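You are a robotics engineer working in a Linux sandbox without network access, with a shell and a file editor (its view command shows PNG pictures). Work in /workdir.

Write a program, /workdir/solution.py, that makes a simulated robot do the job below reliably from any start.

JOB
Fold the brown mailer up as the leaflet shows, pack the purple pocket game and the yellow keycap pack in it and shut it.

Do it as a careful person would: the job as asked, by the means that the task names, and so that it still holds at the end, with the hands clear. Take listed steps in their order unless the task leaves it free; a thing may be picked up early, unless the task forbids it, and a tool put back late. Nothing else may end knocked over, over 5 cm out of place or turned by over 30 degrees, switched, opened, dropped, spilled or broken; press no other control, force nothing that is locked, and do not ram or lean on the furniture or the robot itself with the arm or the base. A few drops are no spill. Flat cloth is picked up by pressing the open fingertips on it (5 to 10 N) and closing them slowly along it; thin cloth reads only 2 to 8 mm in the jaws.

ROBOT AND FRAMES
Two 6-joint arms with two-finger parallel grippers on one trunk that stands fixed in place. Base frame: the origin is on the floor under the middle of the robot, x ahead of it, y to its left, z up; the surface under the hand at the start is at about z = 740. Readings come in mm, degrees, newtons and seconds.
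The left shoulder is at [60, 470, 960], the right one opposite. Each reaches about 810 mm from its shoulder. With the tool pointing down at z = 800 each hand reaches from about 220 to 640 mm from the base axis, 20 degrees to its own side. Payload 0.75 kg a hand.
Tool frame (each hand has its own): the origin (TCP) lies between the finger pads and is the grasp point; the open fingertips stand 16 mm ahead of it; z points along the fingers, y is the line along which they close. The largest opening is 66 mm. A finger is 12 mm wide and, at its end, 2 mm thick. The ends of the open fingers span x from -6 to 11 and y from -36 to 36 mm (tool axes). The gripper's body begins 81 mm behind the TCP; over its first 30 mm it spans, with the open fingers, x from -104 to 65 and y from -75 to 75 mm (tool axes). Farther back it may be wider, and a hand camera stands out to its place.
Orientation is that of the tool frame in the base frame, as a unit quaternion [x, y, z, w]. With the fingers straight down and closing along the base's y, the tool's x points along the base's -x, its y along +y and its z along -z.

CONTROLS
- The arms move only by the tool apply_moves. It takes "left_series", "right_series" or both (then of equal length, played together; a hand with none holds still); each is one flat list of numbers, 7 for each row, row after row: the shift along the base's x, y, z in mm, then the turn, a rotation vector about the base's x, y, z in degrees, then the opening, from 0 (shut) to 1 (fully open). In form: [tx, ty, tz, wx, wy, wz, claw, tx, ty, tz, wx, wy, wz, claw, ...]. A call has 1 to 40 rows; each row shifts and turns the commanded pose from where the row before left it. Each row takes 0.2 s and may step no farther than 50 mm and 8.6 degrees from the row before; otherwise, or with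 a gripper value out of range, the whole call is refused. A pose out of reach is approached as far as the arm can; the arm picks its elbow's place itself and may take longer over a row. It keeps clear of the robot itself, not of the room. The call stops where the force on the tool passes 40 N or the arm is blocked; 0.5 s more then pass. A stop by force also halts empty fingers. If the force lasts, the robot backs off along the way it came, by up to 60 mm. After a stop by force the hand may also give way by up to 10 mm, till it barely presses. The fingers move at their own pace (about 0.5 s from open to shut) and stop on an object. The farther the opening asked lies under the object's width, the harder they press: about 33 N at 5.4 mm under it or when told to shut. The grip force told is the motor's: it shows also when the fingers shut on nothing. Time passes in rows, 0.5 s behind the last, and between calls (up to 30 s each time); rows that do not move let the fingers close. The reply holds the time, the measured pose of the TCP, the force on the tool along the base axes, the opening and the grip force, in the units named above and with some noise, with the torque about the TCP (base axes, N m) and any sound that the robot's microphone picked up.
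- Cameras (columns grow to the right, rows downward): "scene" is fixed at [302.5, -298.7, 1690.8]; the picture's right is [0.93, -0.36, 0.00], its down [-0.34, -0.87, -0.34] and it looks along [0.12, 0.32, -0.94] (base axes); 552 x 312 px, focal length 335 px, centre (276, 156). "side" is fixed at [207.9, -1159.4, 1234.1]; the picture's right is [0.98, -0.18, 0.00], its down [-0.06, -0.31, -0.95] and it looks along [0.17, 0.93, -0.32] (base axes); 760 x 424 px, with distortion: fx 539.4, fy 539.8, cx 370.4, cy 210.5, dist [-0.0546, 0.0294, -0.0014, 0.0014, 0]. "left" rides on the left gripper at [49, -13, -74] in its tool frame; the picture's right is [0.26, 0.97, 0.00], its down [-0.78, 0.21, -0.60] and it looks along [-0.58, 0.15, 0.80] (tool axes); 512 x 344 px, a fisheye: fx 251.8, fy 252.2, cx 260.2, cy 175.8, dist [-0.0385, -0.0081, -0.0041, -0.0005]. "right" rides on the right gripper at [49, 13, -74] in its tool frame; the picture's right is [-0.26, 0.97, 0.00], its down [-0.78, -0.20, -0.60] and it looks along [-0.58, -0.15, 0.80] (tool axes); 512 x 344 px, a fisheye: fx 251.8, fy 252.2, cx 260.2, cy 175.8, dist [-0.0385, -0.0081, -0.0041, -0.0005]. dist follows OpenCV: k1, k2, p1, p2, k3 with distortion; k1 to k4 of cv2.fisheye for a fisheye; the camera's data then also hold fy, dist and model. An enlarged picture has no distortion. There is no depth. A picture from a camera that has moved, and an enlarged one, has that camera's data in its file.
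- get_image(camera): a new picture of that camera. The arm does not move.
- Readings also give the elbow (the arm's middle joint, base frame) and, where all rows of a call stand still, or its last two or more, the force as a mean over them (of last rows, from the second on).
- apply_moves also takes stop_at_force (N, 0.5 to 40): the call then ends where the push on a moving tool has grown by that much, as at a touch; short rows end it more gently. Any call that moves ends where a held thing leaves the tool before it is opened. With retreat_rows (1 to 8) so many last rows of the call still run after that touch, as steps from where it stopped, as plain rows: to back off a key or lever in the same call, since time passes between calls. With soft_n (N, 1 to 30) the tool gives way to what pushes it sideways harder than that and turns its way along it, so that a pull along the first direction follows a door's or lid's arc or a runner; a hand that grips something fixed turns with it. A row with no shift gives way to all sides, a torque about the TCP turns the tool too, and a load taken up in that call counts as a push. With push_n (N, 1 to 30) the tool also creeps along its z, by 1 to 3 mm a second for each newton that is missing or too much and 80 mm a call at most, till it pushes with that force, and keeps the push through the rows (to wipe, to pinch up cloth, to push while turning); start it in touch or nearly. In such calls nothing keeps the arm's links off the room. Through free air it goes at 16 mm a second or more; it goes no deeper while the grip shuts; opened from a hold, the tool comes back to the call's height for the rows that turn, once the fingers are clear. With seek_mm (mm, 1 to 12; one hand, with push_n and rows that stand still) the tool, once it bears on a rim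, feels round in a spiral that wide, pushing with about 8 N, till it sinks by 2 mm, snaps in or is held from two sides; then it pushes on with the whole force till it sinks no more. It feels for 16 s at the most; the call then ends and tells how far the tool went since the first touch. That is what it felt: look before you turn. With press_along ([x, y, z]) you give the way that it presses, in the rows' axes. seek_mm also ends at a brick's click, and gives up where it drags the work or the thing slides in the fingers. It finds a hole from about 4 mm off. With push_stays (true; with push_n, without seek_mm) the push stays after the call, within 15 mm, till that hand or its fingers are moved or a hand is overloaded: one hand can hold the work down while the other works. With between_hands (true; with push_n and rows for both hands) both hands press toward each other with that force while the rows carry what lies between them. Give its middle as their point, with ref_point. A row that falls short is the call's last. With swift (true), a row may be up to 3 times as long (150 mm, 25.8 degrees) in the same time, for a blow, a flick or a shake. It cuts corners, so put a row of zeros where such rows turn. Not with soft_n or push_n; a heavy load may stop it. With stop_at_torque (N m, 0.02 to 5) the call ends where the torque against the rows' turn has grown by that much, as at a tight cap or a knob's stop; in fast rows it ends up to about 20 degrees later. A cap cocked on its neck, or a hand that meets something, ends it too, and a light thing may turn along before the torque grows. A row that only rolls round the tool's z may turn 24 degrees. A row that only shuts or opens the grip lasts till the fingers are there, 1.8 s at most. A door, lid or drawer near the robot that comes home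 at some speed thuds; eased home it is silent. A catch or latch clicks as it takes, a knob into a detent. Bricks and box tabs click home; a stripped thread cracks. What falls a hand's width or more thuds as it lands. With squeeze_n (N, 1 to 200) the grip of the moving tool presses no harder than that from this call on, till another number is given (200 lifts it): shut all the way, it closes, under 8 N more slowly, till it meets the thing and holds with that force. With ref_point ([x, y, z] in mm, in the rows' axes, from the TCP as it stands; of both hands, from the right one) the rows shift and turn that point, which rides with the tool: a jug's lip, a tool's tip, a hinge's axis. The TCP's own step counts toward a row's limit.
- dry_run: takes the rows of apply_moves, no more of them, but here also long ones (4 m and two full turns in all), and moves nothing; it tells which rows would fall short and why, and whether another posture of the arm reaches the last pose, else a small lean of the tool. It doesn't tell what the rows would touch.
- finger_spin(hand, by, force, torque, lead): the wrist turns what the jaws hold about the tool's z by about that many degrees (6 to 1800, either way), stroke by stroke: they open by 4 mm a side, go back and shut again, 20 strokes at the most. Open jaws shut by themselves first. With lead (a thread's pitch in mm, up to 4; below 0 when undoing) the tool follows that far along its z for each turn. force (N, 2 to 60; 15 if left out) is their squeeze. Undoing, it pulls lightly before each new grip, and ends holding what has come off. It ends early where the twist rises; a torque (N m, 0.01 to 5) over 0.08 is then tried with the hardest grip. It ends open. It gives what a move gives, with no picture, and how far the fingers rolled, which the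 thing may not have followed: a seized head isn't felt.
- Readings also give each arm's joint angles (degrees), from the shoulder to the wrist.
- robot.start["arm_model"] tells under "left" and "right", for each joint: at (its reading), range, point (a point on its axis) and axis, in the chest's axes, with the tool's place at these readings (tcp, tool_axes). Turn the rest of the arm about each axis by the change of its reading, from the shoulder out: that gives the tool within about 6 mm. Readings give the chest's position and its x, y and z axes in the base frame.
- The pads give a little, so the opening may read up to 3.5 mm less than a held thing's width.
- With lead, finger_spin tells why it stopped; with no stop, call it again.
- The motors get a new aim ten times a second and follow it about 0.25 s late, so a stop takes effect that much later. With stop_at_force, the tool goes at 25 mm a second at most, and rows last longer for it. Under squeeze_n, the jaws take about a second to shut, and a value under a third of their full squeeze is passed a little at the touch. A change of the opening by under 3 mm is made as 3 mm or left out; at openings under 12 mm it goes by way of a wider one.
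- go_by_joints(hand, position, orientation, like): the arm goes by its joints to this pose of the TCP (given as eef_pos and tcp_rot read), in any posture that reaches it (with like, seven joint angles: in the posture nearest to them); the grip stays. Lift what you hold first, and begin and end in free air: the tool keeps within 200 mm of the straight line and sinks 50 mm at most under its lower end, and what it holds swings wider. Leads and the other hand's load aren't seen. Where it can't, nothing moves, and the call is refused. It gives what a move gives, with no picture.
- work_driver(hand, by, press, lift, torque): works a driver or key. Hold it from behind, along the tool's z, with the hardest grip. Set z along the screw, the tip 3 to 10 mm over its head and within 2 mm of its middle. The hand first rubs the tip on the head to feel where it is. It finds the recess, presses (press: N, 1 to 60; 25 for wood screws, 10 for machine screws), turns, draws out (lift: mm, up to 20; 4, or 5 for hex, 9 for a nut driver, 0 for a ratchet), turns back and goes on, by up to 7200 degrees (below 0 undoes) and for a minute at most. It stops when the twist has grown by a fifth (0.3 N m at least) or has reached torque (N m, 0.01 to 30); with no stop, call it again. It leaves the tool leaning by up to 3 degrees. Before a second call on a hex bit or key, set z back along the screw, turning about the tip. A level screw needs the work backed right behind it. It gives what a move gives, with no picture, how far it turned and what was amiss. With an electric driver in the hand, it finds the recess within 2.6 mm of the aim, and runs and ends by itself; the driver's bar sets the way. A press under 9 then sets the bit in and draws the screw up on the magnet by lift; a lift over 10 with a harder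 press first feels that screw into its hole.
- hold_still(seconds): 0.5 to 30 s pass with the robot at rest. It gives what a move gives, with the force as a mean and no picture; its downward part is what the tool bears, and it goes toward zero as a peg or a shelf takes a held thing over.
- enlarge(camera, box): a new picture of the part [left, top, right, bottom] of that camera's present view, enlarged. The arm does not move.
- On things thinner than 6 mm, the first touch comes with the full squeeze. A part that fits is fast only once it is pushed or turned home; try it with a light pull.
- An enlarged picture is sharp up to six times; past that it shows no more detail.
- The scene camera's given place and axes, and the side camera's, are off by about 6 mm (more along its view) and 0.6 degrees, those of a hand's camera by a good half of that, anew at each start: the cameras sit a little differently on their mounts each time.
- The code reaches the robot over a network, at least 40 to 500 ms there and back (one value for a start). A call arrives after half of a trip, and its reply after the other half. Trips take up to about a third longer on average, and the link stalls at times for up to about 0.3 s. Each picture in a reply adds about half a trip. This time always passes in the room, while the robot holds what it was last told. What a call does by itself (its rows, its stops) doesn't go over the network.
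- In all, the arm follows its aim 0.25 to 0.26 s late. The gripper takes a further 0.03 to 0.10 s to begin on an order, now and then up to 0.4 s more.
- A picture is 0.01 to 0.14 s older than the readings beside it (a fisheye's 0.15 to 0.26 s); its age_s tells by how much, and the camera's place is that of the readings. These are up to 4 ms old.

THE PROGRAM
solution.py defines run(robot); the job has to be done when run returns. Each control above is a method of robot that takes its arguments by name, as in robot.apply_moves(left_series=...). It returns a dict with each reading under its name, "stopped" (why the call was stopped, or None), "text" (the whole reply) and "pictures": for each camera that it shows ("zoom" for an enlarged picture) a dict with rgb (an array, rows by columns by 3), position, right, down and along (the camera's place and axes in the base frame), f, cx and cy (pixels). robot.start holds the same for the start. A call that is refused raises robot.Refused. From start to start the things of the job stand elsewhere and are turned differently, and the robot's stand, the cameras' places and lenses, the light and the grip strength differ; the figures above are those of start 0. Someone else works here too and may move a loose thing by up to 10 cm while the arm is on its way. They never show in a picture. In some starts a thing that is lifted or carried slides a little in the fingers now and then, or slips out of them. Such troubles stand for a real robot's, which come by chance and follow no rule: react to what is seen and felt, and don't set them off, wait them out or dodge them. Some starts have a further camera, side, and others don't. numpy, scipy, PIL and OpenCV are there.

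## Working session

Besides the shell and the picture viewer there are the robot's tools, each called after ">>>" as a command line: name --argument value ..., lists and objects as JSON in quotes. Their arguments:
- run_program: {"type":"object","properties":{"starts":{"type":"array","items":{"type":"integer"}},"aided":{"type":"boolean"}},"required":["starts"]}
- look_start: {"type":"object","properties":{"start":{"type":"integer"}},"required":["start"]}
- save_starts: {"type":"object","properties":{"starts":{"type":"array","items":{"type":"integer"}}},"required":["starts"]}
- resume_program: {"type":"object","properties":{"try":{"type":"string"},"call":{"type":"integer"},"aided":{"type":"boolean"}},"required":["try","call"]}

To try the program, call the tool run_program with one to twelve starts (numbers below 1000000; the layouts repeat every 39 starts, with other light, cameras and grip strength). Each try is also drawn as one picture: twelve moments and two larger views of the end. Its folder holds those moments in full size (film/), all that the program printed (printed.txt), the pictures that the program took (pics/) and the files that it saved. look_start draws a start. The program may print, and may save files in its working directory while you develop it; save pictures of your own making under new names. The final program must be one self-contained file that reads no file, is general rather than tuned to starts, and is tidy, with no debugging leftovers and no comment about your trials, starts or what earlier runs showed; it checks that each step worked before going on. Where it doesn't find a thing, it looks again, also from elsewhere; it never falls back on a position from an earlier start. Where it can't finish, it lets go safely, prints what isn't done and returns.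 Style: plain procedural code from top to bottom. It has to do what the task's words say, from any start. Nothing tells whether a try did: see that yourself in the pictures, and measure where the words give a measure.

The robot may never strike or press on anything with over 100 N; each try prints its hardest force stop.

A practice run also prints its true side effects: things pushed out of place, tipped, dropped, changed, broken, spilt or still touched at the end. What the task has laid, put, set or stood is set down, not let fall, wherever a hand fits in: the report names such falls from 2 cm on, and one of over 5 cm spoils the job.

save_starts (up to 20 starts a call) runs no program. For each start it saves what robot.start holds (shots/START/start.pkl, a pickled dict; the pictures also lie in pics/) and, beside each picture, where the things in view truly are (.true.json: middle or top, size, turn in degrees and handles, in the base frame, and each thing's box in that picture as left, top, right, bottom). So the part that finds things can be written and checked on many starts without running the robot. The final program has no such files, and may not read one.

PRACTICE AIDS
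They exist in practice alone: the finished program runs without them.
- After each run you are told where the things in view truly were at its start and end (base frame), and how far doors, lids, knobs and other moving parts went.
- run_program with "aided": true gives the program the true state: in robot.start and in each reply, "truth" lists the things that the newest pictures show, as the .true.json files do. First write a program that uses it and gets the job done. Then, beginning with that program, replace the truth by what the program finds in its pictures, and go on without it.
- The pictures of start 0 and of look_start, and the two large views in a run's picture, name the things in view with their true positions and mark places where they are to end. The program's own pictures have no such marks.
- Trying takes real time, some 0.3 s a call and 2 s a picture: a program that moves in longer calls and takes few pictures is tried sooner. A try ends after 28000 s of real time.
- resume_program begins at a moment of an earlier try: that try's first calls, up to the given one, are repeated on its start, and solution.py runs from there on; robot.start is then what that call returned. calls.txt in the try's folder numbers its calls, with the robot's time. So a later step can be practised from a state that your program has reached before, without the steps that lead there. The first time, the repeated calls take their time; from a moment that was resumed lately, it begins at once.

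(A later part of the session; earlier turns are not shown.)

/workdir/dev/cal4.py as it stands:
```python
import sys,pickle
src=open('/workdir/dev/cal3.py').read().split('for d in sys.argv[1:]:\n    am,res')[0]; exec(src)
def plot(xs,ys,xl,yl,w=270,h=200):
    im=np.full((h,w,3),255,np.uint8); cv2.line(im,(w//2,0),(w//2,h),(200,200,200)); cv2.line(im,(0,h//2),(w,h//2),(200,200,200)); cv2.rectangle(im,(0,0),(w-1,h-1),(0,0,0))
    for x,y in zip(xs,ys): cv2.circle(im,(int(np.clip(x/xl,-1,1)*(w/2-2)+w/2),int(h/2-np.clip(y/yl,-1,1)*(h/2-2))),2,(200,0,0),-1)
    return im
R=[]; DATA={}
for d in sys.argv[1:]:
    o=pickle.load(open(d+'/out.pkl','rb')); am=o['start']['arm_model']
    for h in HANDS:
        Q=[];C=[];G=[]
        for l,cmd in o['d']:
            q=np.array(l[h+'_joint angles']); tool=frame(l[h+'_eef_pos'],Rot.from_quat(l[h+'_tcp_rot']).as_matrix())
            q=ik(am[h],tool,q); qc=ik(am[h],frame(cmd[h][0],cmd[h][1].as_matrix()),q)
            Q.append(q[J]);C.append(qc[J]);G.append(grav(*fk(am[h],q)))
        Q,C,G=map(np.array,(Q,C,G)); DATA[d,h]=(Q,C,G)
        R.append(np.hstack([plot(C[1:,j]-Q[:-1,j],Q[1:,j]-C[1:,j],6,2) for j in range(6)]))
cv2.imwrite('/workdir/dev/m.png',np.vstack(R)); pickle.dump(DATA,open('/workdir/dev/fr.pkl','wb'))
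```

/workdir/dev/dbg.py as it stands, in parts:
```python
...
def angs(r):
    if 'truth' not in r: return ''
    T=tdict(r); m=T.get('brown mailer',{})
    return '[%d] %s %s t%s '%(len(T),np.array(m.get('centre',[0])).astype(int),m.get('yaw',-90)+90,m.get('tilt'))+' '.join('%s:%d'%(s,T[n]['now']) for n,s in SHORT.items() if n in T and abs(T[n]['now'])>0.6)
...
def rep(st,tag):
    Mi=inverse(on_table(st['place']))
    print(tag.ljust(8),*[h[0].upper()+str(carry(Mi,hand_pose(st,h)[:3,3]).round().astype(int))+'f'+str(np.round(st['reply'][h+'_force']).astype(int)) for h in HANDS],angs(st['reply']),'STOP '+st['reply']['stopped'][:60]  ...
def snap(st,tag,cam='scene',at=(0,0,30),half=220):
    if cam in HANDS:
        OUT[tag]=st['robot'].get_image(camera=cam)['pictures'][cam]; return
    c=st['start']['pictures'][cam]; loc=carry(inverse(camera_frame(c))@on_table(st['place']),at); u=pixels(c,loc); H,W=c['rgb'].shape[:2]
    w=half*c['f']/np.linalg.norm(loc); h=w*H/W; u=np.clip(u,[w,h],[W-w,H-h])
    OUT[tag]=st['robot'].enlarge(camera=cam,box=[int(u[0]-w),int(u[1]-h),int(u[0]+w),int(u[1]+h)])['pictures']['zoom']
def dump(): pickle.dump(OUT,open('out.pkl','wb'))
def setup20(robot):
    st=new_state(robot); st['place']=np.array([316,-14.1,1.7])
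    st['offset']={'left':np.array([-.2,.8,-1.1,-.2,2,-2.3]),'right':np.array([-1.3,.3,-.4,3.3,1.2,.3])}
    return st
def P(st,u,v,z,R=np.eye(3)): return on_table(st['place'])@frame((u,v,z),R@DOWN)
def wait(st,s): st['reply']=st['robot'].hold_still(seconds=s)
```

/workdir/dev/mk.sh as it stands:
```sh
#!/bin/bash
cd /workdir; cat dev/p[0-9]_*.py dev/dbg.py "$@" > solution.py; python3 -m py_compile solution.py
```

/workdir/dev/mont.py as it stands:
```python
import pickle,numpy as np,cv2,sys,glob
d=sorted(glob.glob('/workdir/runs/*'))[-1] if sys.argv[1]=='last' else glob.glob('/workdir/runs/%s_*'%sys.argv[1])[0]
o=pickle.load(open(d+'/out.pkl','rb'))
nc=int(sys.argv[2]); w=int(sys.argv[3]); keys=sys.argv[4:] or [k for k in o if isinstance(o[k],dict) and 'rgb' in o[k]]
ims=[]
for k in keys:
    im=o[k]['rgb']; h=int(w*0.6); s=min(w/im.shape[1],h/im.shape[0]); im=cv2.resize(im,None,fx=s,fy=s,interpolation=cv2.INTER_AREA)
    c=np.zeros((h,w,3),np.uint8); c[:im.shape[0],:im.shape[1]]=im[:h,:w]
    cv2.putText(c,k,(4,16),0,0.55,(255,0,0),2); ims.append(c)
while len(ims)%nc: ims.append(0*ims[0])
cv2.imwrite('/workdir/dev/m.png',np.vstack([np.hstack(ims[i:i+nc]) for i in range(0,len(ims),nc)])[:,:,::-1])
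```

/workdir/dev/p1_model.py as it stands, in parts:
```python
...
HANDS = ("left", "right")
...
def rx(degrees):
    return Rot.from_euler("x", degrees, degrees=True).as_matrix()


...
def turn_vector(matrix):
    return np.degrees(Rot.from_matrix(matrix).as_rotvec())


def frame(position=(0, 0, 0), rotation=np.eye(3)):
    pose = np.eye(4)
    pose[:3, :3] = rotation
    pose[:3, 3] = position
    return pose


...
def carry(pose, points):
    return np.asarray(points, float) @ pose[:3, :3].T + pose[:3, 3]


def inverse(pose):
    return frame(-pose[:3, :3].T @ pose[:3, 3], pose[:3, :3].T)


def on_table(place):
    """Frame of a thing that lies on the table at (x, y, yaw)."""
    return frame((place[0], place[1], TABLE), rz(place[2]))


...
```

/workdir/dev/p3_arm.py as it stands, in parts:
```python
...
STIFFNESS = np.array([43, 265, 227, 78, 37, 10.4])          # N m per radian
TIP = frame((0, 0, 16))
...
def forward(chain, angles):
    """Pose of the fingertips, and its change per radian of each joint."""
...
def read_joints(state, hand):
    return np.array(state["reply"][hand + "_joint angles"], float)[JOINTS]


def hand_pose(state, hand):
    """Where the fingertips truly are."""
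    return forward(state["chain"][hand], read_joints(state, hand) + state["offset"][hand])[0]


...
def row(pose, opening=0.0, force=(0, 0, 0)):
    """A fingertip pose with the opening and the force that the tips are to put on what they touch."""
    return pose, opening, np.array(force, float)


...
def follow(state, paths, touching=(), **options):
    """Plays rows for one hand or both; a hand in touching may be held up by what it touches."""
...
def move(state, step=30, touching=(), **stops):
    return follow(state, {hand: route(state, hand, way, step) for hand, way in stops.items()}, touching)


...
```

View /workdir/dev/m.png

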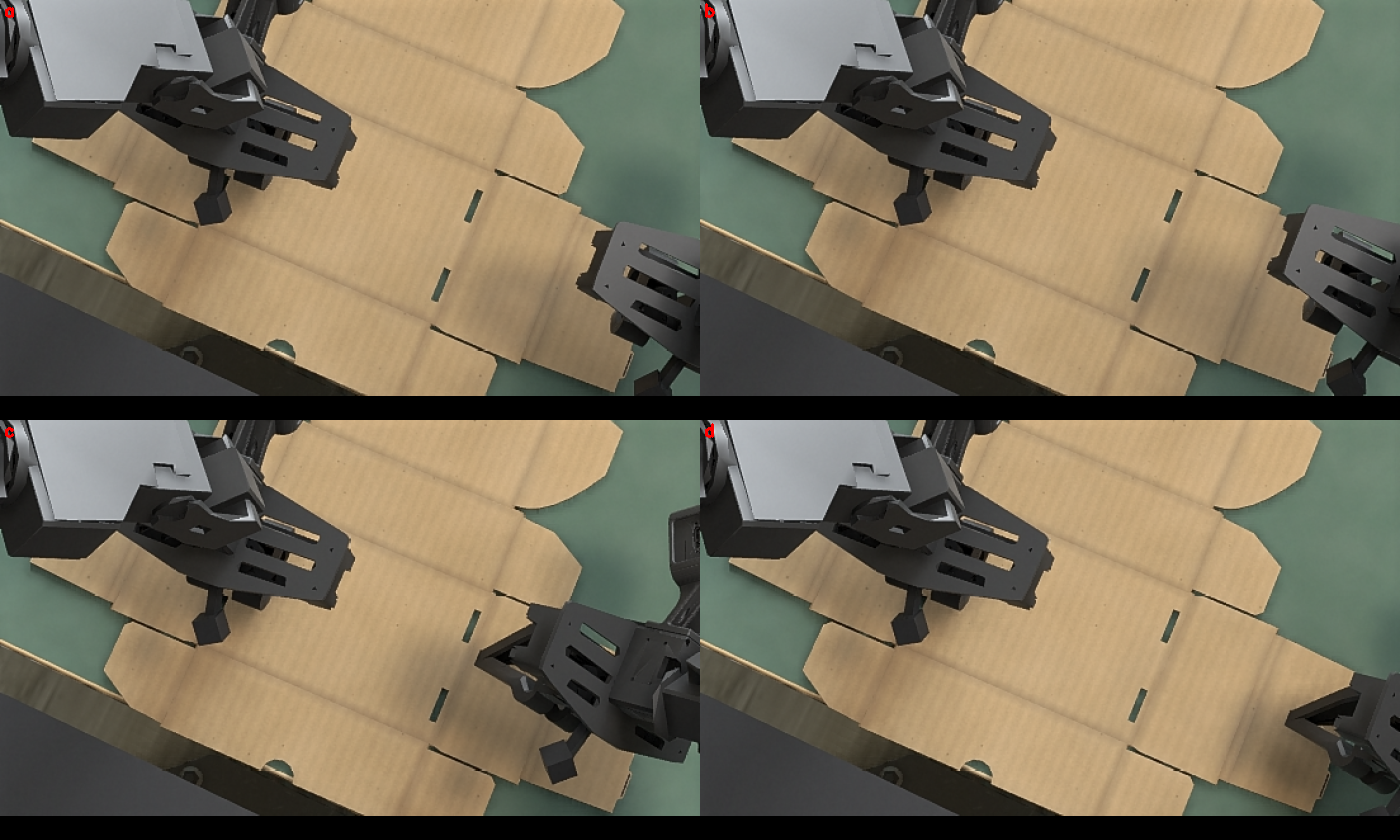

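View /workdir/start0/pics/000_side.png

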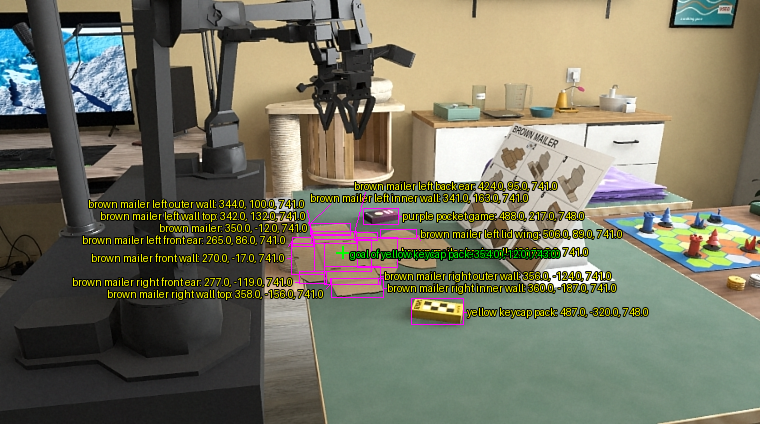

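```bash
cd /workdir; cat dev/cal5.py; head -c 1500 runs/010_start20/calls.txt; python3 - <<'E'
import json
t=json.load(open('shots/20/pics/000_scene.true.json')) if 1 else 0
t=t if isinstance(t,list) else t['things']
for x in t[:3]+t[-3:]: print(x)
E
```

```text
import sys,pickle
src=open('/workdir/dev/cal4.py').read().split('R=[]; DATA')[0]; exec(src)
DATA=pickle.load(open('/workdir/dev/fr.pkl','rb')); K=np.array([43,265,227,78,37,10.4])
for (d,h),(Q,C,G) in DATA.items():
    o=pickle.load(open(d+'/out.pkl','rb')); am=o['start']['arm_model'][h]
    Js=[];Ws=[]
    for l,cmd in o['d']:
        F,ax=fk(am,l[h+'_joint angles']); Js.append(np.array([np.r_[np.cross(a,F[:3,3]-p)/1000,a] for p,a in ax])); Ws.append(np.r_[l[h+'_force'],l[h+'_wrist_torque']])
    Js=np.array(Js);Ws=np.array(Ws); E=np.radians(Q-C); E-=np.median(E,0)
    small=np.abs(np.diff(C,axis=0)).max(1)<8
    for lam in(1,4,11,25,100):
        B=np.array([np.linalg.solve(J.T@J+np.diag([1e-4]*3+[lam]*3),J.T*(K*e)) for J,e in zip(Js,E)])
        w=np.array([1,1,1,10,10,10.])
        dB=(np.diff(B,axis=0)[small]*w[:,None]).reshape(-1,6); dW=(np.diff(Ws,axis=0)[small]*w).ravel()
        s=np.linalg.lstsq(dB,dW,rcond=None)[0]
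        print(h[0],lam,s.round(2),(dW-dB@s).reshape(-1,6).std(0).round(2))
    if h=='right': break
1 3.2 s apply_moves
2 3.2 s get_image
3 7.7 s apply_moves
4 10.0 s apply_moves
5 12.2 s apply_moves
6 13.6 s apply_moves
7 14.9 s apply_moves
8 17.7 s apply_moves
9 19.9 s apply_moves
10 22.1 s apply_moves
11 22.1 s enlarge
12 24.5 s apply_moves
13 24.6 s enlarge
14 27.6 s apply_moves
15 30.1 s apply_moves
16 34.5 s apply_moves
17 36.9 s apply_moves
18 40.4 s apply_moves
19 40.5 s enlarge
20 43.9 s apply_moves
21 49.4 s hold_still
22 70.0 s hold_still
23 70.0 s enlarge
{'name': 'brown mailer', 'centre': [316.0, -14.0, 741.0], 'size': [166.0, 105.0, 3.0], 'yaw': -88.0, 'tilt': 0, 'foot_top_z': [740.0, 743.0], 'box': [249, 156, 307, 204]}
{'name': 'purple pocket game', 'centre': [437.0, 232.0, 748.0], 'size': [56.0, 82.0, 17.0], 'yaw': 35.0, 'tilt': 0, 'foot_top_z': [740.0, 757.0]}
{'name': 'brown mailer inside', 'top': [320.0, -14.0, 743.0], 'size': [122.0, 78.0], 'yaw': -88.0}
{'name': 'brown mailer left lid wing', 'centre': [474.0, 83.0, 741.0], 'handles': [[484.0, 103.0, 741.0]], 'moves': 'turns', 'axis': [1.0, 0.03, 0.0], 'pivot': [472.0, 63.0, 741.0], 'now': 0.0, 'shut_open': [90.0, 0.0], 'box': [265, 117, 282, 141]}
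{'name': 'brown mailer right outer wall', 'centre': [319.0, -126.0, 741.0], 'moves': 'turns', 'axis': [-1.0, -0.03, 0.0], 'pivot': [318.0, -97.0, 741.0], 'now': -0.0, 'shut_open': [90.0, 0.0], 'box': [296, 175, 324, 211]}
{'name': 'brown mailer right lid wing', 'centre': [480.0, -102.0, 741.0], 'handles': [[491.0, -121.0, 741.0]], 'moves': 'turns', 'axis': [-1.0, -0.03, 0.0], 'pivot': [477.0, -81.0, 741.0], 'now': 0.0, 'shut_open': [90.0, 0.0], 'box': [311, 134, 332, 158]}
```

```bash
cd /workdir; cat > dev/e6.py <<'E'
def trim(st,**forces):
    ser={}
    for h,F in forces.items():
        ch=st['chain'][h]; q=read_joints(st,h); J=forward(ch,q)[1]
        e=np.array(F)+np.array(st['reply'][h+'_force'])
        dq=np.degrees(J[:3].T@e/1000/STIFFNESS)
        a=forward(ch,q+st['slack'][h])[0]@inverse(TIP); b=forward(ch,q+st['slack'][h]+dq)[0]@inverse(TIP)
        s=np.r_[b[:3,3]-a[:3,3],turn_vector(b[:3,:3]@a[:3,:3].T)]; o=st['opening'][h]/66
        ser[h+'_series']=[*s/2,o]*2+[0,0,0,0,0,0,o]*3
        st['slack'][h]=st['slack'][h]+dq
    st['reply']=st['robot'].apply_moves(**ser)
def run(robot):
    st=setup20(robot); p=lambda *a: P(st,*a)
    try:
        move(st,left=[row(p(0,420,260))],right=[row(p(0,-420,260))]); robot.get_image(camera='scene')
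        RL=rx(-15); RR=rx(20)
        def B(u,v,z,R,w,F=(0,0,0),w2=None): return row(p(u,v,z,R)@frame((0,w/2,0)),w if w2 is None else w2,F)
        move(st,left=[row(p(0,50,40,RL))],right=[B(0,-212,40,RR,40)]); rep(st,'above')
        move(st,5,left=[row(p(0,50,12,RL))],right=[B(0,-212,12,RR,40)]); rep(st,'near')
        move(st,3,HANDS,left=[row(p(0,50,2,RL))],right=[B(0,-212,-1,RR,40)]); rep(st,'touch')
        trim(st,left=(0,0,-20),right=(0,0,-2)); rep(st,'press')
        trim(st,left=(0,0,-20),right=(0,0,-2)); rep(st,'press')
        trim(st,right=(0,4,-2)); rep(st,'in4')
        trim(st,right=(0,6,-1)); rep(st,'in6')
        snap(st,'a','right')
        H=hand_pose(st,'right'); r0=-83-carry(inverse(on_table(st['place']))@H,(0,-20,0))[1]; print(r0)
        def arc(a0,a1,n,F,R=RR,w=40): return [B(0,-83-r0*np.cos(np.radians(a)),0+r0*np.sin(np.radians(a)),R,w,F) for a in np.linspace(a0,a1,n+1)[1:]]
        follow(st,{'right':arc(0,3,3,(0,4,0))},HANDS); rep(st,'3')
        follow(st,{'right':arc(3,8,4,(0,4,0))},HANDS); rep(st,'8')
        snap(st,'b','right')
        follow(st,{'right':arc(8,20,5,(0,3,0))},HANDS); rep(st,'20')
        snap(st,'c')
        snap(st,'d','right')
        move(st,5,right=[B(0,-225,50,RR,40)]); rep(st,'off')
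        snap(st,'e','right')
        wait(st,5); rep(st,'5s')
    finally: dump()
E
dev/mk.sh dev/e6.py
```

```text
(no output)
```

>>> run_program --starts '[20]' --aided true

```text
start 20: the program ran to its end; ended at 32 s after 19 calls; force stops 0; side effects: mailer is still touched; picture: runs/011_start20/film.png
truly, at the start (base frame, mm): brown mailer middle [316.0, -14.0, 741.0], turned -88.0 degrees; purple pocket game middle [437.0, 232.0, 748.0], turned 35.0 degrees; brown mailer inside top [320.0, -14.0, 743.0], turned -88.0 degrees; yellow keycap pack middle [402.0, -379.0, 748.0], turned -41.0 degrees; brown mailer left outer wall middle [313.0, 98.0, 741.0], turned to -0.0 degrees (shut 90.0, open 0.0); brown mailer left wall top middle [312.0, 130.0, 741.0], turned to 0.0 degrees (shut 90.0, open 0.0); brown mailer left inner wall middle [311.0, 161.0, 741.0], turned to 0.0 degrees (shut 90.0, open 0.0); brown mailer left back ear middle [392.0, 91.0, 741.0], turned to 0.0 degrees (shut 90.0, open 0.0); brown mailer right inner wall middle [321.0, -189.0, 741.0], turned to 0.0 degrees (shut 90.0, open 0.0); brown mailer left front ear middle [233.0, 86.0, 741.0], turned to -0.0 degrees (shut 90.0, open 0.0); brown mailer right wall top middle [320.0, -158.0, 741.0], turned to 0.0 degrees (shut 90.0, open 0.0); brown mailer right back ear middle [399.0, -115.0, 741.0], turned to 0.0 degrees (shut 90.0, open 0.0); brown mailer back wall middle [397.0, -12.0, 741.0], turned to -0.0 degrees (shut 90.0, open 0.0); brown mailer left lid wing middle [474.0, 83.0, 741.0], turned to 0.0 degrees (shut 90.0, open 0.0); brown mailer right outer wall middle [319.0, -126.0, 741.0], turned to -0.0 degrees (shut 90.0, open 0.0); brown mailer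 right lid wing middle [480.0, -102.0, 741.0], turned to 0.0 degrees (shut 90.0, open 0.0)
truly, at the end (base frame, mm): brown mailer middle [315.0, -14.0, 741.0], turned -88.0 degrees; purple pocket game middle [437.0, 232.0, 748.0], turned 35.0 degrees; brown mailer inside top [319.0, -13.0, 743.0], turned -88.0 degrees; yellow keycap pack middle [402.0, -379.0, 748.0], turned -41.0 degrees; brown mailer left outer wall middle [312.0, 98.0, 742.0], turned to 0.1 degrees (shut 90.0, open 0.0); brown mailer right inner wall middle [320.0, -189.0, 742.0], turned to 0.0 degrees (shut 90.0, open 0.0); brown mailer left wall top middle [311.0, 130.0, 742.0], turned to -0.0 degrees (shut 90.0, open 0.0); brown mailer left front ear middle [233.0, 87.0, 742.0], turned to 0.0 degrees (shut 90.0, open 0.0); brown mailer left back ear middle [392.0, 92.0, 742.0], turned to 0.0 degrees (shut 90.0, open 0.0); brown mailer front wall middle [235.0, -16.0, 742.0], turned to 0.1 degrees (shut 90.0, open 0.0); brown mailer back wall middle [396.0, -11.0, 741.0], turned to 0.0 degrees (shut 90.0, open 0.0); brown mailer right wall top middle [319.0, -157.0, 742.0], turned to 0.0 degrees (shut 90.0, open 0.0); brown mailer left inner wall middle [310.0, 162.0, 742.0], turned to -0.0 degrees (shut 90.0, open 0.0); brown mailer right outer wall middle [318.0, -125.0, 741.0], turned to -0.0 degrees (shut 90.0, open 0.0); brown mailer right back ear middle [398.0, -114.0, 742.0], turned to -0.0 degrees (shut 90.0, open 0.0); brown mailer right front ear middle [239.0, -119.0, 742.0], turned to -0.0 degrees (shut 90.0, open 0.0)
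truly, parts that move: brown mailer left outer wall turns from 90 (shut) to 0 (open) degrees: -0 at the start, -0 to 0.1 on the way, 0.1 at the end; brown mailer left wall top turns from 90 (shut) to 0 (open) degrees: 0 at the start, 0 to 0 on the way, -0 at the end; brown mailer left inner wall turns from 90 (shut) to 0 (open) degrees: 0 at the start, 0 to 0 on the way, -0 at the end; brown mailer left back ear turns from 90 (shut) to 0 (open) degrees: 0 at the start, 0 to 0 on the way, 0 at the end; brown mailer right inner wall turns from 90 (shut) to 0 (open) degrees: 0 at the start, 0 to 0 on the way, 0 at the end; brown mailer left front ear turns from 90 (shut) to 0 (open) degrees: -0 at the start, -0 to -0 on the way, 0 at the end; brown mailer right wall top turns from 90 (shut) to 0 (open) degrees: 0 at the start, 0 to 0 on the way, 0 at the end; brown mailer right back ear turns from 90 (shut) to 0 (open) degrees: 0 at the start, 0 to 0 on the way, -0 at the end
above    L[-5 53 34]f[ 0 -2 -1] R[  -3 -193   46]f[ 0  2 -1] [16] [316 -14 741] 2.0 t0  
near     L[-1 52  9]f[ 3 -4 -1] R[  -1 -194   19]f[2 2 0] [16] [316 -14 741] 2.0 t0  
touch    L[ 0 50  3]f[ 0 -1  0] R[   0 -194    6]f[-1  0  0] [16] [316 -14 741] 2.0 t0  
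press    L[-3 54  1]f[ 3 -7 13] R[  -1 -194    6]f[ 1  0 -1] [16] [315 -13 741] 2.0 t0  
press    L[-3 54  1]f[-2  6 26] R[  -2 -194    6]f[2 1 1] [16] [315 -13 741] 2.0 t0  
in4      L[-3 54  1]f[ 0  4 23] R[  -1 -193    7]f[-3 -9 16] [16] [315 -13 741] 2.0 t0  
in6      L[-3 54  1]f[-2  6 24] R[  -2 -190    7]f[-2 -1 -2] [16] [315 -13 741] 2.0 t0  
125.71788079429845
3        L[-3 54  1]f[-1  3 24] R[  -2 -187   15]f[ 4  3 -1] [16] [315 -13 741] 2.0 t0  
8        L[-3 54  1]f[-2  5 24] R[  -3 -186   24]f[ 0  1 -2] [16] [315 -13 741] 2.0 t0  
20       L[-3 54  1]f[-2  5 24] R[   0 -182   50]f[3 2 0] [16] [315 -13 741] 2.0 t0  
off      L[-2 53  1]f[-1  6 22] R[  -1 -214   55]f[ 1  0 -2] [16] [315 -13 741] 2.0 t0  
5s       L[-2 53  1]f[-2  6 22] R[   0 -213   56]f[ 1  0 -1] [16] [315 -14 741] 2.0 t0
```

```bash
cd /workdir; cat > dev/e6.py <<'E'
def rp(st,tag,h):
    Mi=inverse(on_table(st['place'])); H=Mi@hand_pose(st,h); w=st['reply'][h+'_width']
    print(tag.ljust(6),carry(H,(0,w/2,0)).round(1),carry(H,(0,-w/2,0)).round(1),'w',w,st['reply'][h+'_grasp_force'],'f',np.round(st['reply'][h+'_force']).astype(int),np.round(st['reply'][h+'_wrist_torque'],1),angs(st['reply']),st['reply']['stopped'] or '')
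def run(robot):
    st=setup20(robot); p=lambda *a: P(st,*a)
    try:
        move(st,left=[row(p(0,420,260))],right=[row(p(0,-420,260))]); robot.get_image(camera='scene')
        for h,s in (('right',-1),('left',1)):
            def A(v,z,a,w,F=(0,0,0),w2=None): return row(p(0,s*v,z,rx(s*a))@frame((0,s*w/2,0)),w if w2 is None else w2,F)
            move(st,**{h:[A(140,40,-1.7,66)]}); 
            move(st,5,**{h:[A(140,12,-1.7,66)]}); rp(st,'near',h)
            move(st,3,HANDS,**{h:[A(140,2,-1.7,66)]}); rp(st,'touch',h)
            follow(st,{h:[A(140,2,-1.7,66,(0,0,-12))]},HANDS); rp(st,'press',h)
            st['reply']=robot.apply_moves(**{h+'_series':[0,0,0,0,0,0,0.7]*8},squeeze_n=5); rp(st,'shut',h)
            snap(st,h+'a',h)
            w=st['reply'][h+'_width']
            for a0,a1 in ((-1.7,5),(5,15),(15,30)):
                follow(st,{h:[A(140,2,a,w,(0,0,-8),46) for a in np.linspace(a0,a1,6)[1:]]},HANDS); rp(st,str(a1),h)
            snap(st,h+'b',h); snap(st,h+'c')
            follow(st,{h:[A(140,2,30,w,(0,0,-3),66)]},HANDS); rp(st,'open',h)
            move(st,5,**{h:[A(140,60,30,66)]}); rp(st,'off',h)
            move(st,**{h:[row(p(0,s*420,260))]}); rp(st,'away',h)
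    finally: dump()
E
dev/mk.sh dev/e6.py
```

```text
(no output)
```

>>> run_program --starts '[20]' --aided true

```text
start 20: the program ran to its end; ended at 66 s after 30 calls; force stops 0; side effects: none; picture: runs/012_start20/film.png
truly, at the start (base frame, mm): brown mailer middle [316.0, -14.0, 741.0], turned -88.0 degrees; purple pocket game middle [437.0, 232.0, 748.0], turned 35.0 degrees; brown mailer inside top [320.0, -14.0, 743.0], turned -88.0 degrees; yellow keycap pack middle [402.0, -379.0, 748.0], turned -41.0 degrees; brown mailer left outer wall middle [313.0, 98.0, 741.0], turned to -0.0 degrees (shut 90.0, open 0.0); brown mailer left wall top middle [312.0, 130.0, 741.0], turned to 0.0 degrees (shut 90.0, open 0.0); brown mailer left inner wall middle [311.0, 161.0, 741.0], turned to 0.0 degrees (shut 90.0, open 0.0); brown mailer left back ear middle [392.0, 91.0, 741.0], turned to 0.0 degrees (shut 90.0, open 0.0); brown mailer right inner wall middle [321.0, -189.0, 741.0], turned to 0.0 degrees (shut 90.0, open 0.0); brown mailer left front ear middle [233.0, 86.0, 741.0], turned to -0.0 degrees (shut 90.0, open 0.0); brown mailer right wall top middle [320.0, -158.0, 741.0], turned to 0.0 degrees (shut 90.0, open 0.0); brown mailer right back ear middle [399.0, -115.0, 741.0], turned to 0.0 degrees (shut 90.0, open 0.0); brown mailer back wall middle [397.0, -12.0, 741.0], turned to -0.0 degrees (shut 90.0, open 0.0); brown mailer left lid wing middle [474.0, 83.0, 741.0], turned to 0.0 degrees (shut 90.0, open 0.0); brown mailer right outer wall middle [319.0, -126.0, 741.0], turned to -0.0 degrees (shut 90.0, open 0.0); brown mailer right lid wing middle [480.0, -102.0, 741.0], turned to 0.0 degrees (shut 90.0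, open 0.0)
truly, at the end (base frame, mm): brown mailer middle [316.0, -14.0, 742.0], turned -88.0 degrees; purple pocket game middle [437.0, 232.0, 748.0], turned 35.0 degrees; brown mailer inside top [320.0, -14.0, 743.0], turned -88.0 degrees; yellow keycap pack middle [402.0, -379.0, 748.0], turned -41.0 degrees; brown mailer left inner wall middle [311.0, 161.0, 745.0], turned to 5.6 degrees (shut 90.0, open 0.0); brown mailer right inner wall middle [321.0, -189.0, 744.0], turned to 5.1 degrees (shut 90.0, open 0.0); brown mailer left wall top middle [312.0, 130.0, 742.0], turned to 0.6 degrees (shut 90.0, open 0.0); brown mailer right wall top middle [320.0, -157.0, 742.0], turned to 0.6 degrees (shut 90.0, open 0.0); brown mailer left outer wall middle [313.0, 98.0, 742.0], turned to -0.0 degrees (shut 90.0, open 0.0); brown mailer right outer wall middle [319.0, -126.0, 742.0], turned to -0.0 degrees (shut 90.0, open 0.0); brown mailer left back ear middle [393.0, 91.0, 742.0], turned to 0.0 degrees (shut 90.0, open 0.0); brown mailer left front ear middle [233.0, 87.0, 742.0], turned to 0.0 degrees (shut 90.0, open 0.0); brown mailer right back ear middle [398.0, -114.0, 742.0], turned to 0.0 degrees (shut 90.0, open 0.0); brown mailer right front ear middle [239.0, -119.0, 742.0], turned to 0.0 degrees (shut 90.0, open 0.0)
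truly, parts that move: brown mailer left outer wall turns from 90 (shut) to 0 (open) degrees: -0 at the start, -0.2 to -0 on the way, -0 at the end; brown mailer left wall top turns from 90 (shut) to 0 (open) degrees: 0 at the start, 0 to 9.8 on the way, 0.6 at the end; brown mailer left inner wall turns from 90 (shut) to 0 (open) degrees: 0 at the start, 0 to 23.5 on the way, 5.6 at the end; brown mailer left back ear turns from 90 (shut) to 0 (open) degrees: 0 at the start, 0 to 0 on the way, 0 at the end; brown mailer right inner wall turns from 90 (shut) to 0 (open) degrees: 0 at the start, 0 to 22.6 on the way, 5.1 at the end; brown mailer left front ear turns from 90 (shut) to 0 (open) degrees: -0 at the start, -0 to -0 on the way, 0 at the end; brown mailer right wall top turns from 90 (shut) to 0 (open) degrees: 0 at the start, 0 to 11.4 on the way, 0.6 at the end; brown mailer right back ear turns from 90 (shut) to 0 (open) degrees: 0 at the start, 0 to 0 on the way, 0 at the end
near   [  -1.9 -143.3   10.5] [  -1.9 -209.2    9.1] w 65.9 0.2 f [1 0 0] [-0.1  0.1 -0. ] [16] [316 -14 741] 2.0 t0  
touch  [  -1.4 -140.     1.4] [  -1.2 -205.9   -0.3] w 65.9 0.1 f [2 2 0] [-0.  0.  0.] [16] [316 -14 741] 2.0 t0  
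press  [  -1.3 -140.5    1.6] [  -1.5 -206.3   -0.4] w 65.9 0.4 f [1 4 8] [ 0.6 -0.1  0. ] [16] [316 -14 742] 2.0 t0  
shut   [  -1.6 -143.3    1.5] [  -1.8 -202.9   -0.3] w 59.7 4.3 f [2 2 8] [ 0.4  0.1 -0. ] [16] [316 -16 742] 2.0 t0  
5      [  -1.4 -144.1    1.2] [  -1.5 -202.3    6.7] w 58.5 5.3 f [-3 -4 11] [0.5 0.  0.1] [16] [316 -16 741] 2.0 t0 rt:2 ri:5 
15     [  -0.7 -143.5    2. ] [  -0.6 -199.7   17.4] w 58.3 3.8 f [-3 -6 11] [ 0.4 -0.   0.1] [16] [316 -16 741] 2.0 t0 rt:7 ri:11 
30     [  -0.3 -142.5    2. ] [   0.2 -192.6   30.9] w 57.8 5.0 f [-4 -5 11] [0.3 0.  0. ] [16] [316 -15 741] 2.0 t0 rt:11 ri:22 
open   [   1.3 -140.     2.2] [   1.6 -196.1   34.7] w 64.8 0.1 f [-1 -3  6] [0.1 0.1 0. ] [16] [317 -13 742] 2.0 t0 ri:5 
off    [  -0.7 -141.4   55.5] [-1.00e-01 -1.98e+02  8.91e+01] w 65.9 0.1 f [ 1  3 -1] [ 0.2 -0.   0. ] [16] [316 -14 742] 2.0 t0 ri:5 
away   [   3.  -408.8  268.1] [   2.9 -423.8  267.8] w 15.0 0.0 f [3 1 2] [-0.   0.1 -0. ] [14] [316 -14 742] 2.0 t0 ri:5 
near   [ -0.8 209.1   7.6] [ -0.8 143.2   9.1] w 65.9 0.0 f [ 2 -3 -1] [0.1 0.1 0.1] [16] [316 -14 742] 2.0 t0  
touch  [-6.000e-01  2.076e+02  2.000e-01] [ -0.9 141.7   2.1] w 65.9 0.0 f [-1  2  0] [-0.1 -0.2 -0.1] [16] [316 -14 742] 2.0 t0  
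press  [ -1.4 208.5  -0.3] [ -1.6 142.6   1.2] w 65.9 0.0 f [ 1 -1 10] [-0.4  0.  -0. ] [16] [316 -14 742] 2.0 t0  
shut   [ -1.9 203.7  -0.3] [ -2.1 145.7   1.2] w 58.1 5.9 f [ 0 -1 10] [-0.3  0.  -0. ] [16] [316 -11 742] 2.0 t0  
5      [ -0.7 202.5   7.2] [ -1.  145.    1.5] w 57.8 4.5 f [-4  4 10] [-0.4 -0.1 -0. ] [16] [316 -12 742] 2.0 t0 lt:2 li:5 
15     [ -0.8 200.3  16.8] [ -1.2 144.7   1.5] w 57.6 4.2 f [-3  7  7] [-0.3 -0.1 -0.1] [16] [316 -12 741] 2.0 t0 lt:6 li:11 
30     [  0.  192.3  30.3] [ -0.5 143.1   1.9] w 56.8 6.3 f [-2  2 12] [-0.   0.1  0. ] [16] [316 -13 741] 2.0 t0 lt:9 li:23 
open   [  0.9 196.4  34. ] [  0.3 140.7   1.6] w 64.4 0.0 f [-4  6  6] [-0.2 -0.  -0. ] [16] [316 -15 742] 1.0 t0 li:5 
off    [  0.6 199.4  88. ] [ -0.  142.9  54.5] w 65.7 0.2 f [ 2 -3 -2] [-0.1  0.   0. ] [16] [316 -14 742] 2.0 t0 li:5 
away   [  1.  425.8 268.9] [  1.  408.3 269.2] w 17.5 0.0 f [1 0 2] [0.1 0.1 0. ] [14] [316 -14 742] 2.0 t0 li:5 ri:5
```

```bash
cd /workdir
cat >> dev/dbg.py <<'E'
np.set_printoptions(suppress=True,linewidth=200)
def rp(st,tag,h):
    Mi=inverse(on_table(st['place'])); H=Mi@hand_pose(st,h); w=st['reply'][h+'_width']
    print(tag.ljust(6),h[0],carry(H,(0,w/2,0)).round().astype(int),carry(H,(0,-w/2,0)).round().astype(int),'w',w,st['reply'][h+'_grasp_force'],'f',np.round(st['reply'][h+'_force']).astype(int),angs(st['reply']),st['reply']['stopped'] or '')
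E
cat > dev/e6.py <<'E'
def run(robot):
    st=setup20(robot); p=lambda *a: P(st,*a)
    try:
        move(st,left=[row(p(0,420,260))],right=[row(p(0,-420,260))]); robot.get_image(camera='scene')
        for h,s,u,c,e in (('right',-1,76,80,127.7),('left',1,172,72.3,119.5)):
            def A(v,z,a,w,F=(0,0,0),w2=None): return row(p(u,s*v,z,rx(s*a))@frame((0,s*w/2,0)),w if w2 is None else w2,F)
            v=e+5-60
            move(st,**{h:[A(v,40,-1.9,60)]}); 
            move(st,5,**{h:[A(v,12,-1.9,60)]})
            move(st,3,HANDS,**{h:[A(v,2,-1.9,60)]})
            follow(st,{h:[A(v,2,-1.9,60,(0,0,-12))]},HANDS)
            st['reply']=robot.apply_moves(**{h+'_series':[0,0,0,0,0,0,0.55]*8},squeeze_n=5); rp(st,'shut',h)
            w=st['reply'][h+'_width']; v=v+(60-w)/2
            for a0,a1 in ((-1.7,30),(30,55)):
                follow(st,{h:[A(v,2,a,w,(0,0,-8),36) for a in np.linspace(a0,a1,10)[1:]]},HANDS); rp(st,str(a1),h)
            snap(st,h+'a')
            follow(st,{h:[A(v,2,55,w,(0,0,-3),66)]},HANDS,squeeze_n=200); rp(st,'open',h)
            move(st,8,**{h:[A(v,20,55,66),A(c-4,20,0,66)]}); rp(st,'off',h)
            move(st,4,HANDS,**{h:[A(c-4,2,4,66)]})
            for top in (0,15,30,45):
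                follow(st,{h:[A(c-4,2,4,w,(0,0,-6)) for w in np.linspace(66,6,16)]},HANDS); rp(st,'close',h)
                if top: follow(st,{h:[A(c-4,2,a,6,(0,0,-6)) for a in np.linspace(4,top,8)]},HANDS); rp(st,'tilt',h)
                if top==45: snap(st,h+'b'); wait(st,10)
                follow(st,{h:[A(c-4,2,a,w,(0,0,-6)) for a,w in zip(np.linspace(max(top,4),4,10),np.linspace(6,66,10))]},HANDS); rp(st,'open',h)
            move(st,8,**{h:[A(c-4,80,4,66)]})
            move(st,**{h:[row(p(0,s*420,260))]}); rp(st,'away',h)
        wait(st,30); rp(st,'30s',h)
    finally: dump()
E
dev/mk.sh dev/e6.py
```

```text
(no output)
```

>>> run_program --starts '[20]' --aided true

```text
start 20: the program ran to its end; ended at 210 s after 55 calls; force stops 0; side effects: none; picture: runs/013_start20/film.png
truly, at the start (base frame, mm): brown mailer middle [316.0, -14.0, 741.0], turned -88.0 degrees; purple pocket game middle [437.0, 232.0, 748.0], turned 35.0 degrees; brown mailer inside top [320.0, -14.0, 743.0], turned -88.0 degrees; yellow keycap pack middle [402.0, -379.0, 748.0], turned -41.0 degrees; brown mailer left outer wall middle [313.0, 98.0, 741.0], turned to -0.0 degrees (shut 90.0, open 0.0); brown mailer left wall top middle [312.0, 130.0, 741.0], turned to 0.0 degrees (shut 90.0, open 0.0); brown mailer left inner wall middle [311.0, 161.0, 741.0], turned to 0.0 degrees (shut 90.0, open 0.0); brown mailer left back ear middle [392.0, 91.0, 741.0], turned to 0.0 degrees (shut 90.0, open 0.0); brown mailer right inner wall middle [321.0, -189.0, 741.0], turned to 0.0 degrees (shut 90.0, open 0.0); brown mailer left front ear middle [233.0, 86.0, 741.0], turned to -0.0 degrees (shut 90.0, open 0.0); brown mailer right wall top middle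 [320.0, -158.0, 741.0], turned to 0.0 degrees (shut 90.0, open 0.0); brown mailer right back ear middle [399.0, -115.0, 741.0], turned to 0.0 degrees (shut 90.0, open 0.0); brown mailer back wall middle [397.0, -12.0, 741.0], turned to -0.0 degrees (shut 90.0, open 0.0); brown mailer left lid wing middle [474.0, 83.0, 741.0], turned to 0.0 degrees (shut 90.0, open 0.0); brown mailer right outer wall middle [319.0, -126.0, 741.0], turned to -0.0 degrees (shut 90.0, open 0.0); brown mailer right lid wing middle [480.0, -102.0, 741.0], turned to 0.0 degrees (shut 90.0, open 0.0)
truly, at the end (base frame, mm): brown mailer middle [324.0, -17.0, 742.0], turned -92.0 degrees; purple pocket game middle [437.0, 232.0, 748.0], turned 35.0 degrees; brown mailer inside top [328.0, -17.0, 743.0], turned -92.0 degrees; yellow keycap pack middle [402.0, -379.0, 748.0], turned -41.0 degrees; brown mailer right inner wall middle [317.0, -192.0, 742.0], turned to -0.0 degrees (shut 90.0, open 0.0); brown mailer left inner wall middle [331.0, 158.0, 742.0], turned to -0.0 degrees (shut 90.0, open 0.0); brown mailer right wall top middle [319.0, -161.0, 742.0], turned to 0.0 degrees (shut 90.0, open 0.0); brown mailer left wall top middle [330.0, 127.0, 742.0], turned to -0.0 degrees (shut 90.0, open 0.0); brown mailer right outer wall middle [320.0, -129.0, 742.0], turned to 0.0 degrees (shut 90.0, open 0.0); brown mailer left outer wall middle [329.0, 95.0, 742.0], turned to 0.1 degrees (shut 90.0, open 0.0); brown mailer right back ear middle [400.0, -123.0, 745.0], turned to 7.7 degrees (shut 90.0, open 0.0); brown mailer left front ear middle [249.0, 89.0, 742.0], turned to 0.3 degrees (shut 90.0, open 0.0); brown mailer right front ear middle [241.0, -117.0, 742.0], turned to 0.1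 degrees (shut 90.0, open 0.0); brown mailer left back ear middle [408.0, 82.0, 742.0], turned to 0.2 degrees (shut 90.0, open 0.0)
truly, parts that move: brown mailer left outer wall turns from 90 (shut) to 0 (open) degrees: -0 at the start, -0 to 0.1 on the way, 0.1 at the end; brown mailer left wall top turns from 90 (shut) to 0 (open) degrees: 0 at the start, 0 to 0 on the way, -0 at the end; brown mailer left inner wall turns from 90 (shut) to 0 (open) degrees: 0 at the start, 0 to 0 on the way, -0 at the end; brown mailer left back ear turns from 90 (shut) to 0 (open) degrees: 0 at the start, 0 to 0.2 on the way, 0.2 at the end; brown mailer right inner wall turns from 90 (shut) to 0 (open) degrees: 0 at the start, 0 to 0 on the way, -0 at the end; brown mailer left front ear turns from 90 (shut) to 0 (open) degrees: -0 at the start, -0 to 0.3 on the way, 0.3 at the end; brown mailer right wall top turns from 90 (shut) to 0 (open) degrees: 0 at the start, 0 to 0 on the way, 0 at the end; brown mailer right back ear turns from 90 (shut) to 0 (open) degrees: 0 at the start, 0 to 42.9 on the way, 7.7 at the end
] [16] [318  -2 742] 2.0 t0  
open   r [ 73 -74   2] [  74 -140    6] w 65.9 0.1 f [1 3 3] [16] [316   1 742] 2.0 t0  
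close  r [ 75 -77   1] [ 75 -83   2] w 6.5 0.1 f [1 0 3] [16] [318   4 742] 1.0 t0  
tilt   r [ 78 -75   2] [ 78 -81   5] w 6.1 0.1 f [ -8 -12   5] [16] [319   5 742] 1.0 t0  
open   r [ 73 -74   1] [  74 -139    6] w 65.7 0.5 f [0 2 4] [16] [317   7 742] 1.0 t0  
close  r [ 75 -76   1] [ 75 -81   2] w 4.9 0.1 f [3 4 4] [16] [319   9 742] 0.0 t0  
tilt   r [ 75 -78   3] [ 76 -82   6] w 4.8 0.0 f [-6 -9  5] [16] [318   8 742] 0.0 t0  
open   r [ 74 -75   1] [  75 -140    6] w 65.9 0.2 f [0 0 2] [16] [319  12 741] -1.0 t0  
away   r [   3 -414  273] [   3 -414  273] w 0.0 18.3 f [2 2 1] [13] [318  11 742] -1.0 t0 rbe:7 
shut   l [173 121   1] [173  83   2] w 38.2 2.5 f [-2  6 13] [16] [319   7 742] -1.0 t0 rbe:7 
30     l [169 110  13] [167  77   3] w 34.2 0.0 f [2 1 6] [16] [313   3 742] -2.0 t0 rbe:7 
55     l [164 105  20] [159  74   5] w 35.1 0.0 f [ 3 -3  1] [16] [313   3 742] -2.0 t0 rbe:7 
open   l [170 119  34] [163  61   5] w 65.2 0.0 f [ 4 -7  4] [16] [315  -4 742] -3.0 t0 T:0 rbe:7 
off    l [167 130  12] [167  64  13] w 65.9 0.1 f [-4  4 -2] [16] [315  -4 742] -3.0 t0 T:0 rbe:7 
close  l [172  75   3] [172  69   2] w 5.9 0.0 f [-10  10   0] [16] [317  -7 742] -3.0 t0 T:0 rbe:7 
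open   l [171 130   5] [171  65   1] w 65.7 0.3 f [ 1 -1  2] [16] [317  -6 742] -3.0 t0 T:0 rbe:7 
close  l [173  75   1] [173  70   1] w 5.1 0.0 f [ 7 -7  5] [16] [319  -8 742] -2.0 t0 T:0 rbe:7 
tilt   l [170  77   3] [170  72   2] w 5.3 0.1 f [-9  9  2] [16] [316  -7 742] -2.0 t0 T:0 rbe:7 
open   l [170 129   5] [169  64   1] w 65.9 0.0 f [ 7 -8  4] [16] [318  -9 742] -2.0 t0 T:0 rbe:7 
close  l [173  75   2] [173  70   1] w 5.3 0.0 f [-4  4  1] [16] [321 -11 742] -2.0 t0 T:0 rbe:7 
tilt   l [167  77   5] [167  72   4] w 5.1 0.1 f [-4  4  2] [16] [320 -10 742] -1.0 t0 T:0 rbe:7 
open   l [170 130   5] [170  65   1] w 65.9 0.0 f [ 0 -2  3] [16] [322 -12 742] -2.0 t0 T:0 rbe:7 
close  l [173  75   1] [173  70   1] w 5.9 0.3 f [-5  6  1] [16] [325 -14 742] -1.0 t0 T:0 rbe:7 
tilt   l [166  79   6] [166  74   4] w 5.3 0.0 f [ 6 -8  5] [16] [322 -13 742] -1.0 t0 T:0 rbe:7 
open   l [171 132   5] [171  66   1] w 65.9 0.0 f [-9  7  0] [16] [324 -17 742] -2.0 t0 T:0 rbe:7 
away   l [  1 416 272] [  1 416 272] w 0.0 18.5 f [-2  1 -3] [14] [324 -17 742] -2.0 t0 rbe:7 
30s    l [  3 415 273] [  3 415 273] w 0.0 17.7 f [-1  0  1] [14] [324 -17 742] -2.0 t0 rbe:7
```

```bash
cd /workdir; head -12 runs/013_start20/printed.txt; python3 dev/mont.py last 2 600
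```

```text
shut   r [ 75 -75   1] [  74 -130   -1] w 54.7 6.2 f [5 6 9] [16] [316 -16 742] 2.0 t0  
30     r [ 75 -77   2] [  76 -120   27] w 49.8 3.5 f [1 3 9] [16] [315 -17 742] 3.0 t0 rbe:35 
55     r [ 75 -80   4] [  77 -113   34] w 44.1 3.6 f [ -5 -12   5] [16] [314 -17 741] 4.0 t0 rbe:42 
open   r [ 73 -68   4] [  76 -118   47] w 65.5 0.1 f [ -6 -10   2] [16] [315 -10 742] 4.0 t0 rbe:17 
off    r [ 75 -79  13] [  75 -145   13] w 65.5 0.2 f [ 1  1 -2] [16] [315 -10 742] 4.0 t0 rbe:17 
close  r [ 75 -79   1] [ 75 -85   2] w 5.9 0.1 f [ 0 -1  4] [16] [315  -7 742] 3.0 t0  
open   r [ 73 -76   2] [  74 -142    6] w 65.9 0.2 f [-3 -2  2] [16] [314  -6 741] 3.0 t0  
close  r [ 75 -78   1] [ 75 -84   1] w 6.3 0.1 f [3 4 3] [16] [317  -2 742] 2.0 t0  
tilt   r [ 76 -76   2] [ 76 -82   3] w 5.9 0.0 f [1 1 4] [16] [318  -2 742] 2.0 t0  
open   r [ 73 -74   2] [  74 -140    6] w 65.9 0.1 f [1 3 3] [16] [316   1 742] 2.0 t0  
close  r [ 75 -77   1] [ 75 -83   2] w 6.5 0.1 f [1 0 3] [16] [318   4 742] 1.0 t0  
tilt   r [ 78 -75   2] [ 78 -81   5] w 6.1 0.1 f [ -8 -12   5] [16] [319   5 742] 1.0 t0  
```

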